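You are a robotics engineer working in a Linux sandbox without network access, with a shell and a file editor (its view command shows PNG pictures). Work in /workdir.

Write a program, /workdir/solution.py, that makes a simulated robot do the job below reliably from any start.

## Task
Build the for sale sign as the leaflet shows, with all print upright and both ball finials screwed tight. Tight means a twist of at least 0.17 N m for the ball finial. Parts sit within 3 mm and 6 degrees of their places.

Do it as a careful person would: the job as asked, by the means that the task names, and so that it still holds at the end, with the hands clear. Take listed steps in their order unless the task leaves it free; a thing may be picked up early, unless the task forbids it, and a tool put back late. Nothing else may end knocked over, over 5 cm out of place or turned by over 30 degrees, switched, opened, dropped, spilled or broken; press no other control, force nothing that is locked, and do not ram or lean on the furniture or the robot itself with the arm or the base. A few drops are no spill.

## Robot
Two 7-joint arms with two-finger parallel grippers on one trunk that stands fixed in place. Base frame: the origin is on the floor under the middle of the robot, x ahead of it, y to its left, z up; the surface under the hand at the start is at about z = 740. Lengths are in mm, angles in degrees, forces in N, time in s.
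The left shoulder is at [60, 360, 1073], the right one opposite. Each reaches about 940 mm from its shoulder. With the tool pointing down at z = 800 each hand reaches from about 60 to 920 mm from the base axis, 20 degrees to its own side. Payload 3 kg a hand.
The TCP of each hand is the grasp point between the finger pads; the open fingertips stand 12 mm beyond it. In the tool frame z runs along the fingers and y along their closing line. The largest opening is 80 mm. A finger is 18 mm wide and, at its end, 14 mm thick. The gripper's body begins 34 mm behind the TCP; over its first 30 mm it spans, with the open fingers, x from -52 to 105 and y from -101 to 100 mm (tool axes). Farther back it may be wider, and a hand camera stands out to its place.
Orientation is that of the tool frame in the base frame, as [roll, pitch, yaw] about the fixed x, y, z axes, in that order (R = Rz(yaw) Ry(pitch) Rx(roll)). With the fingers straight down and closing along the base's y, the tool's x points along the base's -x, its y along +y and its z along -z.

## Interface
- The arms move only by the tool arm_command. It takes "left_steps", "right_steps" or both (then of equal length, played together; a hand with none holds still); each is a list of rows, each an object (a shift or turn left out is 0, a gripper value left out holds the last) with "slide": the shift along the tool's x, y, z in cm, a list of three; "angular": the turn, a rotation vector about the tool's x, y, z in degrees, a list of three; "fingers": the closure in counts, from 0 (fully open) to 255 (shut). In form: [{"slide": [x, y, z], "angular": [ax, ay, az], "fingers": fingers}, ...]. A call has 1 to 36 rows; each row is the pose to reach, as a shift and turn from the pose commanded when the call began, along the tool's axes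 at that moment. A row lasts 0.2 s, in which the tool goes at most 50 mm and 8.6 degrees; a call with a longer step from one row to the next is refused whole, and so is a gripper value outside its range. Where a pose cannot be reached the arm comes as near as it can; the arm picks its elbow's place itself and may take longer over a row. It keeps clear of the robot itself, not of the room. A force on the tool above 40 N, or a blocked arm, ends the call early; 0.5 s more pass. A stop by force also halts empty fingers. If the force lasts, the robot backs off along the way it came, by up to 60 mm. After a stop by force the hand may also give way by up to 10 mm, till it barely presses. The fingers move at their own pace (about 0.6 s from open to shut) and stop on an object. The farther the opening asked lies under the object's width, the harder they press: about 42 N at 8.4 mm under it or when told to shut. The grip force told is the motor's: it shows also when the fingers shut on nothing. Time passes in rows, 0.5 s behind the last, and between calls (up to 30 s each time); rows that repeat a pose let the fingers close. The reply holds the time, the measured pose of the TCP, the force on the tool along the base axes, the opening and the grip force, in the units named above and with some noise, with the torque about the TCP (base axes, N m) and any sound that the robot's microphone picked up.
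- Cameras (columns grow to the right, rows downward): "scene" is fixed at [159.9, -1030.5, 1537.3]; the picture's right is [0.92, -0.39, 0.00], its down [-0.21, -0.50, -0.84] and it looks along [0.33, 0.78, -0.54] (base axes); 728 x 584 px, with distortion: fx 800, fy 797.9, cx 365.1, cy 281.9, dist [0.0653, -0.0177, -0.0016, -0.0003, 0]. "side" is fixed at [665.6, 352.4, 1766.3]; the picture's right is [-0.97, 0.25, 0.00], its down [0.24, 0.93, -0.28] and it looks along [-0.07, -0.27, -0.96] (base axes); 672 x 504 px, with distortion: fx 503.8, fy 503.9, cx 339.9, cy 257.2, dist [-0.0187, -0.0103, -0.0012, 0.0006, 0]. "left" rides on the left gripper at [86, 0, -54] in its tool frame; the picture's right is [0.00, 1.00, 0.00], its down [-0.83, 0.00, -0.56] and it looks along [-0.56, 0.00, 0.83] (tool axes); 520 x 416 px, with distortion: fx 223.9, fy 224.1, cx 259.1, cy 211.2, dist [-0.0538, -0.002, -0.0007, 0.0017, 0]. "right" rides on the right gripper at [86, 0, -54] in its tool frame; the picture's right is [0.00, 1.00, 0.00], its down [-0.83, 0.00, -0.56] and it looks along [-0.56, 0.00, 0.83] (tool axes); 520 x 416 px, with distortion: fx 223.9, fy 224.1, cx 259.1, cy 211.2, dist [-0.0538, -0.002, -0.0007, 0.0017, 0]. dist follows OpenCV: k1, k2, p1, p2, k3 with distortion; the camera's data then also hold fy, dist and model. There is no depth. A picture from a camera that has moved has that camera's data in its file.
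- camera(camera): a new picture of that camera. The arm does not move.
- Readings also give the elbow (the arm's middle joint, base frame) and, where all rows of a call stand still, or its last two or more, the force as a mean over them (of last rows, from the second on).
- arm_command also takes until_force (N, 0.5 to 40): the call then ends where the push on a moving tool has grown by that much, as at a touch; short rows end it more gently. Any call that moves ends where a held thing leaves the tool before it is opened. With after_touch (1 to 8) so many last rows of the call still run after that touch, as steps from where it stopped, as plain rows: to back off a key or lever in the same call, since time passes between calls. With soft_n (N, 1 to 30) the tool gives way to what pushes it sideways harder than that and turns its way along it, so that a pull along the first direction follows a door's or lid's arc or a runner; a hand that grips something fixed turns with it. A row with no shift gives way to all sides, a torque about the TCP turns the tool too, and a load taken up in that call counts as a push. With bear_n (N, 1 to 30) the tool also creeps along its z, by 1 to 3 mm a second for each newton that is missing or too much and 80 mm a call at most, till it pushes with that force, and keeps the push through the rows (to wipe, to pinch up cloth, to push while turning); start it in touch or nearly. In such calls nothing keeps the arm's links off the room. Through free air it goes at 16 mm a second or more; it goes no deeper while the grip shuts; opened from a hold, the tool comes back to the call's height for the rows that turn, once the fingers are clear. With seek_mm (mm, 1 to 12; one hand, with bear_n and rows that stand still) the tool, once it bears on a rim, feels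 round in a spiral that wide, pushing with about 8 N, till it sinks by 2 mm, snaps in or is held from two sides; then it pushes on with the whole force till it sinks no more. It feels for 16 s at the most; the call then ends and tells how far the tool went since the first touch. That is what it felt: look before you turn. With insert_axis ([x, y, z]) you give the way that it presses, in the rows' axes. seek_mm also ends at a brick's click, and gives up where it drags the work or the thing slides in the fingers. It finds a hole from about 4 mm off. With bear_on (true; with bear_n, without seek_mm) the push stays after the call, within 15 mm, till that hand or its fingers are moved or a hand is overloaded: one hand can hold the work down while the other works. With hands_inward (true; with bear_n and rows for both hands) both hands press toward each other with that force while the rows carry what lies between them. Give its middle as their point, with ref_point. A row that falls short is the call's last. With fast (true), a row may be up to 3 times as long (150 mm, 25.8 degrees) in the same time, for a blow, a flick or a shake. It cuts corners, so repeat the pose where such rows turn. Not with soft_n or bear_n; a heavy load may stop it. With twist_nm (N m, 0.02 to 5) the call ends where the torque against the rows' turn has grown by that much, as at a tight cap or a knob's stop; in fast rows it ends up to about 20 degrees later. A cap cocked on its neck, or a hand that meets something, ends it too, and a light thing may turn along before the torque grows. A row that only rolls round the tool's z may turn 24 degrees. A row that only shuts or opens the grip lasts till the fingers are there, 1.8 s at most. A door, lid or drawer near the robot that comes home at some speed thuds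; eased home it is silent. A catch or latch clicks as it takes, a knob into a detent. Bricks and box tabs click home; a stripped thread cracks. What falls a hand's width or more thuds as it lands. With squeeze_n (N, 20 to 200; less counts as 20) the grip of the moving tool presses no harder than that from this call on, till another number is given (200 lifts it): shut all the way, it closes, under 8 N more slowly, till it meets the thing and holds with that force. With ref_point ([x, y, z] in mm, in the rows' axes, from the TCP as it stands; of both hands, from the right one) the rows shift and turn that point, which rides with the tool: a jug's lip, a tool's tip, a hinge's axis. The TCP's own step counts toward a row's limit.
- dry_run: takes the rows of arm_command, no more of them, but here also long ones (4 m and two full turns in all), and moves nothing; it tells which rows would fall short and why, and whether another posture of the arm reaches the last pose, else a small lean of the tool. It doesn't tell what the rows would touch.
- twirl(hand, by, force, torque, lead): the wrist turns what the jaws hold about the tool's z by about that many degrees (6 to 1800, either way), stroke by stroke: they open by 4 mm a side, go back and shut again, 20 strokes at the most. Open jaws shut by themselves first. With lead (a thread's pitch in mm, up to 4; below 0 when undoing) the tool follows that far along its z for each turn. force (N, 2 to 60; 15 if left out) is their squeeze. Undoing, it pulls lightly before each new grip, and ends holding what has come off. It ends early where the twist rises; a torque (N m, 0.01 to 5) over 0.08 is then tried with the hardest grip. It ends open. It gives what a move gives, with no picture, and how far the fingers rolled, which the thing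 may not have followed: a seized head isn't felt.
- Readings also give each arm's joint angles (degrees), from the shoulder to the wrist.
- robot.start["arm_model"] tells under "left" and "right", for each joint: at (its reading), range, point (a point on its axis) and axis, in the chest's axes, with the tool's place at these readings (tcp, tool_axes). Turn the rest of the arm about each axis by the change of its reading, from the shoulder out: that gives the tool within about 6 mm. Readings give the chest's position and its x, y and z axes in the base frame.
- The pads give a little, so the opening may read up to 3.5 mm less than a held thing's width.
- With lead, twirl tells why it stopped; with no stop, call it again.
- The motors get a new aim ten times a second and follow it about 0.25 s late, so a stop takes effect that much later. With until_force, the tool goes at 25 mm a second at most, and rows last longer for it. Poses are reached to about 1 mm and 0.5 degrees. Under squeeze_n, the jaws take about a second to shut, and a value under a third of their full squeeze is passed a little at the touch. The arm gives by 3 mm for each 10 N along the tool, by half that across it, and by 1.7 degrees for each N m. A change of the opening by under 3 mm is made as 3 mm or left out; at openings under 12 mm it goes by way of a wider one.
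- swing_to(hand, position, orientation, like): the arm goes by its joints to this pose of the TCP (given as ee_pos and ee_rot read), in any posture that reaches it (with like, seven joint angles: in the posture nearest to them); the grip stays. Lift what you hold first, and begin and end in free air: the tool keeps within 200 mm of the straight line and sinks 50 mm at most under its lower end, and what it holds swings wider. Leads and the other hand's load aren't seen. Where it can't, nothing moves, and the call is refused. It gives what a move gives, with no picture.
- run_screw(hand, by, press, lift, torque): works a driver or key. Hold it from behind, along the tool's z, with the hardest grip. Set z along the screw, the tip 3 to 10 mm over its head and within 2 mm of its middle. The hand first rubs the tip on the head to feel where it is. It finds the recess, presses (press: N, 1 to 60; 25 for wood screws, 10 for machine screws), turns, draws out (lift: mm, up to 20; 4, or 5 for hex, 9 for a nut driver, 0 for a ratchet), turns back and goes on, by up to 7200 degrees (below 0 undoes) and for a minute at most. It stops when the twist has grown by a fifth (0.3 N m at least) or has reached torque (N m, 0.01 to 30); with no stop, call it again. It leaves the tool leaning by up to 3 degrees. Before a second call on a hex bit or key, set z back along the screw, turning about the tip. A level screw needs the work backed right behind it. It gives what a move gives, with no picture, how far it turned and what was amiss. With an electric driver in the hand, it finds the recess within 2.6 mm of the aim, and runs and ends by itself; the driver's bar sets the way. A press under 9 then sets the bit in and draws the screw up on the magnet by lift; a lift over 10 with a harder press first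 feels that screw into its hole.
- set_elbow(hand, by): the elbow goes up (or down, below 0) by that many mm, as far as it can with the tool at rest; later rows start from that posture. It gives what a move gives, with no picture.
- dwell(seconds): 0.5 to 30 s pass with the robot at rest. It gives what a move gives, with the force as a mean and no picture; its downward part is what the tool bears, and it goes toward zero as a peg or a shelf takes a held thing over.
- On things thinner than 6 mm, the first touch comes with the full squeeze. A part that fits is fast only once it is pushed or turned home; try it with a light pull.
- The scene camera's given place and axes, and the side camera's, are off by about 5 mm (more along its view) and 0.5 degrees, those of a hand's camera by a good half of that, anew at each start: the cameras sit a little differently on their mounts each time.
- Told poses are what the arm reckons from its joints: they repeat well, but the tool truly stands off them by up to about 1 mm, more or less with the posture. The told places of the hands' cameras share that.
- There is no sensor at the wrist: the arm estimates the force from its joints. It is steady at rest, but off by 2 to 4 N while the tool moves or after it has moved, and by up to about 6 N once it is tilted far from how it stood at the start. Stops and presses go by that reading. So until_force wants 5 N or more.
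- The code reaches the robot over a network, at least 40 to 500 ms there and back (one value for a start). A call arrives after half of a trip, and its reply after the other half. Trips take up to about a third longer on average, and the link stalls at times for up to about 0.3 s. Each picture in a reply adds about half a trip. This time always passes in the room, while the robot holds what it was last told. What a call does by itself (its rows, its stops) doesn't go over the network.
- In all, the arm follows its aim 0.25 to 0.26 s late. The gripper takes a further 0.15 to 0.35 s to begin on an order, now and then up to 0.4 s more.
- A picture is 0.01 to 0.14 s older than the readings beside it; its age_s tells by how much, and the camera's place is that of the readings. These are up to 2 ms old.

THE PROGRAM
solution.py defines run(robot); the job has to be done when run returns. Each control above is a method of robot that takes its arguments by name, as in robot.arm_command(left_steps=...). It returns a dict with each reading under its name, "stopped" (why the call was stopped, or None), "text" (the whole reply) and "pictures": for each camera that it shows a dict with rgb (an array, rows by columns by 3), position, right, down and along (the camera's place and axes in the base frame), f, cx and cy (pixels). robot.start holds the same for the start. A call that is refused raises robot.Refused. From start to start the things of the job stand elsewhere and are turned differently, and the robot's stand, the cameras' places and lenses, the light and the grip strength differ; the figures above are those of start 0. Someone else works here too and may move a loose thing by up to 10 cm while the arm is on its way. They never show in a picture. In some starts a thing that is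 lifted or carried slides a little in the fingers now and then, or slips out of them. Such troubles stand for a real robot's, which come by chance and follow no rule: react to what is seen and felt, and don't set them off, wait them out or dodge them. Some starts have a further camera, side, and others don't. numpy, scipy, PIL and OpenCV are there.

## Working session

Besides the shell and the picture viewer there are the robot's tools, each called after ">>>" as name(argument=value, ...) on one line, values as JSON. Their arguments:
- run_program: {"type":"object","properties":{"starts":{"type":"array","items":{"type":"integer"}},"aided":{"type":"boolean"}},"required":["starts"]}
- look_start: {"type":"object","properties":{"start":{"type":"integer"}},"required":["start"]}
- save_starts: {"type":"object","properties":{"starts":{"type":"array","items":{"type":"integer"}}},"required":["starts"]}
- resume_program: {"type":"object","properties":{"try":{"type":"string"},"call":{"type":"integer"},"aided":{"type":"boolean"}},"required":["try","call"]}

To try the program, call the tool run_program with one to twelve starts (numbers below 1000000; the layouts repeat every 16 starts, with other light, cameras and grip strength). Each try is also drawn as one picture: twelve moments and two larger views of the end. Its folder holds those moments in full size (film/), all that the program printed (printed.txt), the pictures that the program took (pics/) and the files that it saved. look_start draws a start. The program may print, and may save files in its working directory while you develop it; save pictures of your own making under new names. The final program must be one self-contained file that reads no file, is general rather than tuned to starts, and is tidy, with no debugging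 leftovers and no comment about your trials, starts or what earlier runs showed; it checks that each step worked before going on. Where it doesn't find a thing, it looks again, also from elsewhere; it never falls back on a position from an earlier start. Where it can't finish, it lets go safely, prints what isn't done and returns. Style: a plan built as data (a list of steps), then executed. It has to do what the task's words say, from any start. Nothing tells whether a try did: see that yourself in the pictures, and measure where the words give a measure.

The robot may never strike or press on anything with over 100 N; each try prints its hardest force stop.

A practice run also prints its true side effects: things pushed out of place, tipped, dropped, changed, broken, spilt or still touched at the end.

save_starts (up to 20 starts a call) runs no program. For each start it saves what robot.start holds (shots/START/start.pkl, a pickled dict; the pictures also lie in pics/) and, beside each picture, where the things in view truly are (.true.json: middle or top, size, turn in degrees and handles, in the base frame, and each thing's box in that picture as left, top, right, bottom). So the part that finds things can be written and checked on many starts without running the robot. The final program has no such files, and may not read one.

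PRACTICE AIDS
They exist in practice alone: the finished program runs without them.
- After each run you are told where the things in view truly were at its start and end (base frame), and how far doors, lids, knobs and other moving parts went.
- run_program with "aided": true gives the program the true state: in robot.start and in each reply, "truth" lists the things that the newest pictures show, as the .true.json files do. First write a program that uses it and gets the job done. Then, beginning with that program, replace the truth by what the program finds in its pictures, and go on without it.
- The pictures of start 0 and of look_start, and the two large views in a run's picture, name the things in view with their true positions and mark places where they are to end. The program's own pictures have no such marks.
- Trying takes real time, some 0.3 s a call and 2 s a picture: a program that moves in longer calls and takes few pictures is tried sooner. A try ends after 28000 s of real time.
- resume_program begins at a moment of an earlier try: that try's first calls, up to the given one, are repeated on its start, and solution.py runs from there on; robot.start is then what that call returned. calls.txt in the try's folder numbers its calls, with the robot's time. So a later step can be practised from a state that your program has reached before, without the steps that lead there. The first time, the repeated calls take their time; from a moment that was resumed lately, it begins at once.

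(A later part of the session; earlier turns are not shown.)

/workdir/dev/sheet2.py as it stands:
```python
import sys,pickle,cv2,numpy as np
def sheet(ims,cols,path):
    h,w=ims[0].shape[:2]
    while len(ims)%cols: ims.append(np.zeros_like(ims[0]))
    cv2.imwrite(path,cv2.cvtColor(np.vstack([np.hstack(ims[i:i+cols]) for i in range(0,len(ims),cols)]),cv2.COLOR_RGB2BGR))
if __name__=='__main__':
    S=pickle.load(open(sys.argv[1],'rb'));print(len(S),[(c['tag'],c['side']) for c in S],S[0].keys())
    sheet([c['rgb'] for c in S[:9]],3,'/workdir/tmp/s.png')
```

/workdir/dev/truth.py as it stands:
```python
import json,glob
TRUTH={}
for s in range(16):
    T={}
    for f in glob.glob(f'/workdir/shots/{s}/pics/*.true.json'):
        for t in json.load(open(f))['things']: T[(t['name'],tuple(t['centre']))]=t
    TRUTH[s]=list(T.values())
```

```bash
cd /workdir && cat dev/t_drag.py; cat dev/rt.py; cat dev/p1.py; cat dev/sm.sh dev/lg.sh dev/tk.sh
```

```text
def run(robot):
    A={s:Arm(robot,s) for s in('left','right')}
    def tr(arm,name):
        r=robot.camera(camera=arm.side)
        return [(np.array(t['centre']),t['tilt'],t['yaw']) for t in r['truth'] if NAMES.get(t['name'])==name]
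    def drag(arm,name,at,rot,shift,opening=0,turnby=0,**k):
        arm.swing(pose((at[0],at[1],1000),rot));arm.grip(opening)
        arm.go(pose(at+(0,0,40),rot));a=tr(arm,name)
        arm.lift(-45,3,until_force=6);z=arm.at[2,3]
        if not k: arm.lift(-2)
        elif 'axis' in k: k.pop('axis');k['insert_axis']=(-arm.aim[2,:3]).tolist()
        end=moved(arm.aim,shift);end[:3,:3]=turn('z',turnby)@end[:3,:3]
        path=line(arm.aim,end,6);r=robot.arm_command(**{arm.side+'_steps':arm.rows([arm.aim]*2+path)},**k);arm.note(r)
        f=r[arm.side+'_wrist_force'];e=arm.at[:3,3].copy();arm.lift(50);b=tr(arm,name)
        print(name,shift,k,'touch',z,'end',e,f,r['stopped'],'moved',[(y[0]-x[0],y[1],y[2]-x[2]) for x,y in zip(a,b)])
        arm.lift(150);return b
    L,R=A['left'],A['right']
    R.swing(pose((400,-450,1100),pointing(-45)))
    b=drag(L,'rail',np.array([509,93,754.]),pointing(9),(-40,0,0),bear_n=8)
    b=drag(L,'rail',b[0][0]+(0,0,7),pointing(9,35),(-40,0,0),bear_n=8,axis=1)
    b=drag(L,'rail',b[0][0]+(0,0,7),pointing(9,35),(0,-60,0))
    # panel
    L.swing(pose((778,333,1050),pointing(89)));L.grip(30);L.go(pose((778,333,828),pointing(89)),20);L.grip(0);L.lift(150)
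    L.go(pose((470,320,1000),pointing(89)));rot=turn('y',-25)@pointing(89);L.go(pose((450,320,840),rot));L.lift(-40,3,until_force=6);L.grip(60);L.lift(120)
    b=tr(L,'panel');print(b)
    b=drag(L,'panel',b[0][0]+(0,0,2),pointing(0),(0,-40,0),80,bear_n=8)
    b=drag(L,'panel',b[0][0]+(0,0,2),pointing(0),(-30,0,0),80,30,bear_n=8)
    b=drag(L,'panel',b[0][0]+(0,0,2),pointing(0,30),(30,0,0),0)
    L.swing(pose((400,450,1100),pointing(45)))
    b=drag(R,'finial',np.array([499,-234,764.]),pointing(0,20),(-40,0,0))
exec(open('/workdir/dev/rv.py').read())
def planner_at(run,n):
    c=pics(run,n-60,n)[-1];S=scene_of(c);L=int(run.split('start')[1])%16
    return S,Planner(chains_of(L),S.things)
# offline dry run of the planner through the Builder's own decisions
exec(open('/workdir/dev/ld.py').read())
def tilt(T): return int(np.degrees(np.arccos(np.clip(-T[2,2],-1,1))))
class R: pass
class Mock(Builder):
    def __init__(s,L):
        r=R();r.start={'stopped':None,'text':'',**start_of(L)};super().__init__(r);true_scene(TRUTH[L],s.scene);s.out=[];s.t=time.time()
    def say(s,x): s.out.append(x+(f'[{time.time()-s.t:.0f}s]' if time.time()-s.t>6 else ''));s.t=time.time()
    def put(s,side,tool,joints):
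        a=s.arms[side];a.at=a.aim=tool;a.joints=a.chain.solve(tool[None],joints[None])[0][0]
    def survey(s): pass
    def park(s,a): return True
    def visit(s,arm,lk): s.lk=lk.cost;return True
    def take(s,part,c):
        s.say(f'|{part.name[:5]} {c.side[0]}{c.cost:.0f}');s.put(c.side,c.reach.tool,c.reach.joints);part.holder=None;s.held,s.hold=part,c._replace(cost=0.0);s.arms[c.side].opening=c.width
    def present(s,reach,h):
        s.put(s.hold.side,moved(reach.part,h*UP)@s.hold.grip,reach.joints)
        if len(s.watch(reach.tool@inv(s.hold.grip),30))<2: s.lk=99
    def set_down(s,reach): s.present(reach,25);s.say(f'table{reach.cost:.0f}/{s.lk:.0f}');s.held.pose=reach.part;s.held=s.hold=None
    def hand_over(s,reach,c):
        s.put(s.hold.side,reach.tool,reach.joints)
        if len(s.watch(reach.part,15))<2: s.lk=99
        s.say(f'hand{c.cost:.0f}/{s.lk:.0f}');s.hold=c._replace(cost=0.0);s.put(c.side,c.reach.tool,c.reach.joints)
    def insert(s,reach,step):
        s.present(reach,step.depth+14);s.say(f'seat{reach.cost:.0f}t{tilt(reach.tool)}/{s.lk:.0f}');p=s.held;p.pose,p.fitted,p.steps=reach.part,True,(step,);s.held=s.hold=None
    def fetch(s,part,c,end): s.say(f'|fetch {part.name}');part.pose=moved(part.pose,(end-c.reach.tool)[:3,3]*(1,1,0))
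    def haul(s):
        s.say(f'|HAUL {(s.site-s.scene.base.pose)[:2,3]} {wrapped(yaw_of(s.site)-yaw_of(s.scene.base.pose)):.0f} {bool(s.planner.hauls(s.site))}');shift_along(s.scene.things,s.scene.base,s.site);s.site=None
    def screw(s,step):
        part=next(t for t in s.scene.things if PLAN[PLAN.index(step)-1] in t.steps);side,r=s.planner.upright_reach(part,part.pose,14);s.say(f'scr{side[0]}{r.cost:.0f}');part.steps+=(step,);part.pose=s.scene.base.pose@pose(step.seat)
    def inspect(s): pass
    def review(s): s.say('site');super().review()
    def recover(s): raise Lost('trouble')
if __name__=='__main__':
  for L in map(int,sys.argv[1:]):
    B=Mock(L);t0=time.time()
    try: B.build()
    except Lost as e: B.say('LOST '+str(e))
    print(L,' '.join(B.out),round(time.time()-t0),__import__('resource').getrusage(0).ru_maxrss//1000,'MB',flush=True)
#!/bin/bash
# sm.sh run [from to]: decisions only
awk -v a=${2:-0} -v b=${3:-99999} '{ if (match($0,/^  #[0-9]+/)) n=substr($0,4,RLENGTH-3)+0; if (n>=a && n<=b) { if ($0 !~ /^  #/) print n, $0; else if ($0 ~ /HELD|TRUE|left the tool|thud|click|crack|blocked|force above|short/) print $0 } }' runs/$1/log.txt | sed -e 's/arm_c //' -e "s/{'until_force': \([0-9]*\)}/u\1/" -e 's/np.float[0-9]*//g' -e 's/array//g' -e 's/  */ /g' -e 's/\[ /[/g' | grep -Ev "${X:-xxxx}" | cut -c1-${W:-200}
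#!/bin/bash
# lg.sh run from to : calls from..to without idle lines
awk -v a=$2 -v b=${3:-99999} '{ if (match($0,/^  #[0-9]+/)) n=substr($0,4,RLENGTH-3)+0; if (n>=a && n<=b) print }' runs/$1/log.txt | grep -Ev "camera (left|right)$" | sed -e 's/arm_c //' -e "s/{'until_force': \([0-9]*\)}/u\1/" -e 's/stopped in row \([0-9]*\) ([a-z]* hand)/@\1/' -e 's/\.[0-9],/,/g' -e 's/  */ /g' | cut -c1-${W:-220}
#!/bin/bash
# tk.sh RUN...: one line for each take: grip, pokes, result
for r in "$@"; do echo == $r; dev/sm.sh $r | awk '/TAKE/{if(l)print l; l=$1" "$3" "$4" "$5" "$6" "$7" "$8; if(match($0,/tilt [0-9]+/)) l=l" "substr($0,RSTART,RLENGTH);p=0} /MOVE/{l=l" >"$3$4$5} /poke/{l=l"p"} / sink/{l=l" s"$4} /seated/{l=l" ok?"} /TROUBLE|HITCH/{l=l" !"$1} END{print l}' | tr -d "(',"| grep -E "${G:-.}" | cut -c1-130; done
```

```bash
cd /workdir && dev/sm.sh 026_start82 | grep -n -E "TROUBLE|TAKE fin|poke" | sed -n 1,40p | cut -c1-140 | tail -22
```

```text
30:121 poke [0. 0.] 0.0 foot [-0.2 0.3 -5.2] -5.2
37:123 poke [0. 0.] 0.0 foot [-0.2 0.1 -5.1] -5.0
59:158 poke [0. 0.] 0.0 foot [-0. 0.4 -5.2] -5.2
66:160 poke [0. 0.] 0.0 foot [0.1 0.3 -5. ] -5.0
118:258 poke [0. 0.] 0.0 foot [0.4 -0.1 -5.1] -4.9
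146:295 poke [0. 0.] 0.0 foot [0.5 0.1 -4.3] -3.8
174:332 poke [0. 0.] 0.0 foot [0.2 -0.4 -4.9] -4.7
180:342 TAKE finial right 8 w 24.0 [-3.5 -0. 12. ] z [0.9 0. -0.5] tilt 30
183:348 TROUBLE the finial is not where it was
206:389 TAKE finial right 9 w 24.0 [-3.5 -0. 17. ] z [0.8 0. -0.6] tilt 38
223:414 poke [0. 0.] 0.0 foot [-0.3 0.5 -3.4] -3.4
230:416 poke [0. 0.] 0.0 foot [-1.5 0.3 -2.7] -1.7
242:457 TAKE finial left 36 w 39.0 [-3.5 3.5 19.5] z [0.7 -0.7 0. ] tilt 0
264:500 poke [0. 0.] 0.0 foot [-0.1 -0.4 -1. ] -0.9
271:503 poke [0. 0.] 0.0 foot [-0. -0.4 -1.8] -1.5
272:506 poke [0. 0.] 0.0 foot [-0.9 -1.2 8.2] 8.2
281:513 TROUBLE the finial is caught
```

```bash
cd /workdir && cat dev/rv.py dev/ld.py | cut -c1-260; grep -h -A1 "poke" runs/026_start*/log.txt | grep "arm_c" | grep -v until | head -20 | cut -c1-120
```

```text
exec(open('/workdir/dev/ld.py').read())
from sheet2 import sheet
def stream(p):
    f=open(p,'rb')
    while True:
        try: yield pickle.load(f)
        except Exception: return
def rundir(run): return glob.glob(f'/workdir/runs/{run}')[0]
def pics(run,a=0,b=10**9): return [c for c in stream(f'{rundir(run)}/pics.pkl') if a<=c['n']<=b]
def tool_of(c):
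    s=c['side'];return pose(c['last'][s+'_ee_pos'],Rotation.from_euler('xyz',c['last'][s+'_ee_rot'],degrees=True).as_matrix())
def blinds_of(c):
    if 'blinds' in c: return c['blinds']
    t=tool_of(c);return np.concatenate([(t@hand_boxes(c['last'][c['side']+'_opening']))[:6],[t@PALM]])
def view_of(c,S): return View(c,c['side'],tool_of(c),S.mounts,blinds_of(c),S.boxes(),c.get('tone'))
K0=pose((86.1,0,-53.65),turn('y',-34.21)@turn('z',90))
def calibrated(run,fresh=False):
    p=f'/workdir/tmp/cal_{run}.pkl'
    if fresh or not os.path.exists(p):
        P=[c for c in pics(run,0,70) if c['last'][c['side']+'_opening']>79][:18];S=Scene({'left':K0.copy(),'right':K0.copy()});V=[view_of(c,S) for c in P]
        S.survey(V,'base');ok=S.calibrate(V);pickle.dump((S.mounts,S.base.pose,ok),open(p,'wb'))
    return pickle.load(open(p,'rb'))
def scene_of(c,M=None):
    S=Scene(dict(M or c['mounts']));S.held=None
    for t,(name,p,fitted,held),st in zip(S.things,c['belief'],c['steps']):
        t.pose,t.fitted=p,fitted
        if name=='pen' and p is not None and not c.get('ver'): t.pose=p@pose((0,0,31))
        if st!=(): t.steps=(PLAN[st],)
        if held: S.held=t
        if held or fitted: t.holder=None
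    return S
def draw(v,things,k=1,col=(255,0,255)):
    im=cv2.resize(v.rgb.clip(0,255).astype(np.uint8),None,fx=k,fy=k,interpolation=cv2.INTER_CUBIC)
    for b in things:
        c=carry(b,CORNERS)
        for i in range(8):
            for j in (1,2,4):
                if i&j==0:
                    p=(v.project(c[i]+np.linspace(0,1,9)[:,None]*(c[i|j]-c[i]))+.5)*k-.5
                    if abs(p).max()<1500*k: cv2.polylines(im,[(p*16).astype(np.int32)],False,col,1,cv2.LINE_AA,4)
    return im
def dots(v,outs,k=2,crop=None):
    im=draw(v,[],k)
    for o in outs:
        if o.view is v:
            for p,c in zip(o.pixels,o.contrast(np.zeros(1))[:,0]): cv2.circle(im,tuple(((p+.5)*k-.5).round().astype(int).tolist()),1,(0,255,0) if c>.3 else (255,0,0) if c<-.1 else (255,255,0),-1)
    return im if crop is None else cut(im,v,crop,k)
def cut(im,v,centre,k,w=520,h=416):
    p=(v.project(np.array(centre,float))*k).astype(int);x=int(np.clip(p[0]-w//2,0,im.shape[1]-w));y=int(np.clip(p[1]-h//2,0,im.shape[0]-h));return im[y:y+h,x:x+w].copy()
def show(run,ns,path='/workdir/tmp/s.png',cols=3,boxes=True):
    ims=[]
    for c in stream(f'{rundir(run)}/pics.pkl'):
        if c['n'] in ns:
            S=scene_of(c);im=draw(view_of(c,S),S.boxes()) if boxes else c['rgb'].copy();cv2.putText(im,f'#{c["n"]}',(4,14),0,.5,(255,255,255));ims.append(im)
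    sheet(ims,cols,path)
def mid_of(part,at): return (at@part.kind.centre@pose((0,0,-15.5*(part.name=='pen'))))[:3,3]
def true_of(c,name):
    return [t for t in c['truth'] or [] if NAMES.get(t['name'])==name]
import os;os.environ.setdefault('OMP_NUM_THREADS','1')
import sys,pickle,glob,time;sys.path.insert(0,'/workdir/dev')
for f in sorted(glob.glob('/workdir/src/*.py')): exec(compile(open(f).read(),f,'exec'))
from truth import TRUTH
np.set_printoptions(suppress=True,precision=1,linewidth=200)
VERB=[0]
def log(*a):
    if VERB[0]: print(*a,flush=True)
def compare(*a): pass
NAMES={'sign base':'base','phone strip':'strip','for sale panel':'panel','open house plate':'plate','green feature tile':'green tile','teal feature tile':'teal tile','orange feature tile':'orange tile','grooved post':'post','top rail':'rail','card holder':'hol
def true_scene(T,S=None):
    S=S or Scene({})
    for t in T:
        if t['name'] not in NAMES: continue
        n=NAMES[t['name']];k=KINDS[n];x,y,z=t['centre'];th=next(m for m in S.named(n) if m.pose is None)
        if n=='finial' and t['tilt']>45: th.pose=k.resting(turn('z',t['yaw'])@turn('y',90),x,y)
        elif n=='pen': th.pose=flat(x,y,t['foot_top_z'][0]+31,t['yaw'])
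        else: th.pose=flat(x,y,TABLE if n in('base','rail','holder','pack') and t['foot_top_z'][0]<742 else t['foot_top_z'][0],t['yaw'])
    g=lambda n:[t for t in S.named(n) if t.pose is not None]
    if g('strip') and g('panel'):
        a,b=g('strip')[0].pose[:3,3],g('panel')[0].pose[:3,3];S.named('rack')[0].pose=flat(*(a-(b-a)/2)[:2],TABLE,yaw_of(g('strip')[0].pose))
    if g('pen') and g('post'): S.named('stand')[0].pose=flat(*g('pen')[0].pose[:2,3],TABLE,yaw_of(g('post')[0].pose))
    for rod,x in zip(S.named('rod'),RODS): rod.pose=S.base.pose@pose((x,40,16))
    return S
def start_of(L): return pickle.load(open(f'/workdir/shots/{L}/start.pkl','rb'))
def chains_of(L):
    st=start_of(L);return {s:Chain(st,s) for s in('left','right')}
  #288 560s arm_c r n2 [741.7, -190.0, 928.3] F [-0.8, -0.2, 1.7] o 23.2 g39 {'bear_n': 8, 'seek_mm': 2.5} the right too
  #373 945s arm_c r n2 [680.5, -94.4, 923.4] F [-9.6, -6.0, 8.7] o 23.5 g34 {'bear_n': 8, 'seek_mm': 2.5} the right tool
  #565 1757s arm_c l n2 [598.4, 24.6, 814.7] F [1.3, 0.7, -1.5] o 41.4 g34  
  #639 1964s arm_c l n2 [596.9, 93.9, 805.3] F [2.6, 1.0, -1.3] o 6.0 g34  
  #300 682s arm_c r n2 [683.2, -181.8, 924.9] F [1.0, -0.3, 0.1] o 3.2 g25  
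  #307 692s arm_c r n2 [683.6, -181.2, 923.9] F [-1.0, -1.3, -0.5] o 3.2 g25  
  #312 698s arm_c r n2 [685.0, -181.9, 929.2] F [-0.5, -1.2, -0.2] o 3.2 g25  
  #501 1471s arm_c r n2 [660.1, 10.4, 923.0] F [-4.1, -1.7, -0.6] o 23.2 g38 {'bear_n': 8, 'seek_mm': 2.5} the right too
  #504 1475s arm_c r n2 [660.3, 10.3, 923.3] F [-2.0, -0.7, -18.7] o 23.2 g38  
  #507 1484s arm_c r n2 [661.2, 10.7, 932.9] F [-3.2, -1.1, -0.1] o 23.0 g38 {'bear_n': 8, 'seek_mm': 2.5} the right too
  #82 192s arm_c r n2 [436.3, 29.7, 965.8] F [1.3, -0.1, -0.3] o 23.9 g31 {'bear_n': 8, 'seek_mm': 2.5} the right tool w
  #290 606s arm_c r n2 [439.3, 30.1, 922.6] F [1.6, -0.4, -0.3] o 23.2 g31 {'bear_n': 8, 'seek_mm': 2.5} the right tool 
  #465 1277s arm_c l n2 [560.6, -38.1, 814.6] F [-0.4, -2.5, -1.2] o 41.5 g31  
  #149 400s arm_c r n2 [673.2, -13.8, 967.0] F [0.1, 0.7, 0.2] o 23.7 g34 {'bear_n': 8, 'seek_mm': 2.5} the right tool w
  #319 821s arm_c r n2 [515.7, -86.3, 922.2] F [2.2, -1.6, 5.3] o 23.3 g34 {'bear_n': 8, 'seek_mm': 2.5} the right tool 
  #566 1792s arm_c l n2 [585.2, 31.0, 815.2] F [-0.9, -2.3, -1.4] o 41.4 g34  
  #835 2134s arm_c l n2 [527.3, -23.5, 811.3] F [0.7, 1.3, 0.5] o 5.5 g22  
```

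```bash
cd /workdir && W=330 dev/lg.sh 026_start82 496 530 | cut -c1-300; grep -h "seek_mm" runs/026_start*/log.txt | sed 's/.*2.5} //' | cut -c1-150 | sed 's/[0-9.]\+/N/g' | sort | uniq -c
```

```text
 #496 camera right HELD finial tool[-1.1 0.5 1.3] dz -1.6 dtilt 2 dyaw 0.0
 anchor right [-0.1 -0.4 -0.5] s 0.9 0.95 0.88
 anchor left [ 0.7 -0.8 0.3] s 0.58 0.94 0.67
 anchor right [ 0. -0.1 -0.5] s 0.9 0.95 0.89
 gauge [ 0. 0. -0.6] [-0. -1.2 0. ] s 0.66 0.87 0.7
 #497 1448s r n5 [663, 8, 927.1] F [-1, 0, -1.7] o 23.2 g38 u8 
 #498 1450s r n6 [662, 8, 926.6] F [-0, -0, -1.2] o 23.2 g38 u8 
 #499 1452s r n6 [662, 7, 926.8] F [-1, -1, -1.2] o 23.2 g38 u8 
 #500 1454s r n7 [663, 8, 923.4] F [-1, -0, 0.0] o 23.2 g38 u5 @5: TOUCH
 poke [0. 0.] 0.0 foot [-0.1 -0.4 -1. ] -0.9
 #501 1471s r n2 [660, 10, 923.0] F [-4, -1, -0.6] o 23.2 g38 {'bear_n': 8, 'seek_mm': 2.5} the right tool went since the first touch: [-3, 1, -0.2] | @2: it sank and bears again, or is held from two sides; the commanded pose is now the measured one
 #502 camera left TRUE post [-2.7 1.4 -0.5] dtilt -0 dyaw 1 HELD finial tool[ 0.2 -0.3 2.2] dz -2.1 dtilt -0 dyaw 0.0
 #503 camera right HELD finial tool[-1.6 0.2 1.6] dz -2.1 dtilt -0 dyaw 0.0
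 anchor right [-3. 1.2 -0.1] s 0.84 0.84 0.75
 anchor left [ 0.7 -0.4 -0. ] s 0.61 0.99 0.74
 anchor right [-0.2 0.1 0. ] s 0.85 0.87 0.78
 gauge [-0.3 0.1 0.4] [-0. 0.9 -0. ] s 0.69 0.92 0.78
 poke [0. 0.] 0.0 foot [-0. -0.4 -1.8] -1.5
 #504 1475s r n2 [660, 10, 923.3] F [-2, -0, -18.7] o 23.2 g38 
 #505 1477s r n7 [661, 10, 933.0] F [-0, 1, -12.9] o 23.0 g38 u8 
 #506 1480s r n7 [661, 10, 933.0] F [-1, -0, -2.9] o 23.0 g37 u5 @6: TOUCH
 poke [0. 0.] 0.0 foot [-0.9 -1.2 8.2] 8.2
 #507 1484s r n2 [661, 10, 932.9] F [-3, -1, -0.1] o 23.0 g38 {'bear_n': 8, 'seek_mm': 2.5} the right tool went since the first touch: [0, 0, -0.1] | @2: it sank and bears again, or is held from two sides; the commanded pose is now the measured one
 #508 camera left TRUE post [ 1.2 0.2 -0.5] dtilt -0 dyaw -0 HELD finial tool[ 0.2 -3.9 10.9] dz -11.5 dtilt -1 dyaw 0.0
 #509 camera right HELD finial tool[-9.7 0.3 6.3] dz -11.5 dtilt -1 dyaw 0.0
 anchor right [ 0.9 0.1 -0.5] s 0.9 0.94 0.88
 anchor left [ 0.6 -0.2 0.1] s 0.59 0.95 0.67
 anchor right [-0. -0. -0.6] s 0.9 0.94 0.88
 gauge [-8.5 0.1 4.4] [0. 0.1 0. ] s 0.63 0.87 0.66
HITCH the finial has slid between the fingers
MOVE ('seat', 3, 60, None)
 #510 1492s swing l n0 [330, 600, 1100.4] F [-0, 0, -0.1] o 80.0 
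 #511 1494s r n2 [661, 10, 932.9] F [-1, -1, -4.9] o 23.0 g38 u15 @1: TOUCH
 #512 1495s r n1 [661, 10, 933.1] F [-1, -1, -0.7] o 37.8 {'f': 38} 
 #513 1498s r n2 [662, 11, 983.1] F [-1, -1, -1.5] o 37.8 u20 
TROUBLE the finial is caught
 #514 1500s r n4 [662, 10, 1100.8] F [-1, -0, -2.8] o 37.8 
 #515 1504s swing r n0 [329, -600, 1100.7] F [0, -0, -0.9] o 37.8 
 #516 1506s r n1 [330, -600, 1100.4] F [0, -0, -1.5] o 80.0 {'f': 80} 
 #517 1508s swing r n0 [439, -419, 1109.6] F [-0, 0, -1.3] o 80.0 
 #518 camera right TRUE finial [ 0.8 176.1 7.5] dtilt -0 dyaw 0 TRUE finial [-0.2 0.1 -0.5] dtilt -0 dyaw 0
 #519 1511s swing r n0 [660, -429, 1110.3] F [0, -0, -0.5] o 80.0 
 #520 camera right TRUE finial [ 0.8 176.1 7.5] dtilt -0 dyaw 0 TRUE finial [-0.2 0.1 -0.5] dtilt -0 dyaw 0
 #521 1514s swing r n0 [660, -171, 1109.9] F [-0, -0, -0.4] o 80.0 
 #522 camera right TRUE finial [ 0.8 176.1 7.5] dtilt -0 dyaw 0 TRUE finial [-0.2 0.1 -0.5] dtilt -0 dyaw 0
 #523 1518s swing r n0 [439, -99, 1109.9] F [-0, 0, -0.8] o 80.0 
 #524 camera right TRUE finial [ 0.8 176.1 7.5] dtilt -0 dyaw 0 TRUE finial [-0.2 0.1 -0.5] dtilt -0 dyaw 0
 #525 1524s swing r n0 [720, -109, 1100.0] F [-1, 0, -1.1] o 80.0 
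 #526 camera right TRUE finial [ 0.8 176.1 7.5] dtilt -0 dyaw 0 TRUE finial [-0.2 0.1 -0.5] dtilt -0 dyaw 0
 #527 1527s swing r n0 [769, -379, 1100.3] F [-0, 0, -1.5] o 80.0 
 #528 camera right TRUE finial [ 0.8 176.1 7.5] dtilt -0 dyaw 0 TRUE finial [-0.2 0.1 -0.5] dtilt -0 dyaw 0
 #529 1533s swing r n0 [329, -600, 1099.7] F [-0, 0, -0.8] o 80.0 
 #530 1534s l n1 [330, 600, 1100.4] F [-0, -0, 0.4] o 80.0 {'f': 80} 
      4 the right tool went since the first touch: [-N, -N, -N]
      1 the right tool went since the first touch: [-N, -N, -N] | stopped in row N (right hand): it sank and bears again, or is held from two sides; the
      2 the right tool went since the first touch: [-N, -N, N] | stopped in row N (right hand): it sank and bears again, or is held from two sides; the 
      1 the right tool went since the first touch: [-N, N, -N]
      1 the right tool went since the first touch: [-N, N, -N] | stopped in row N (right hand): it sank and bears again, or is held from two sides; the 
      1 the right tool went since the first touch: [N, N, -N] | stopped in row N (right hand): it sank and bears again, or is held from two sides; the c
```

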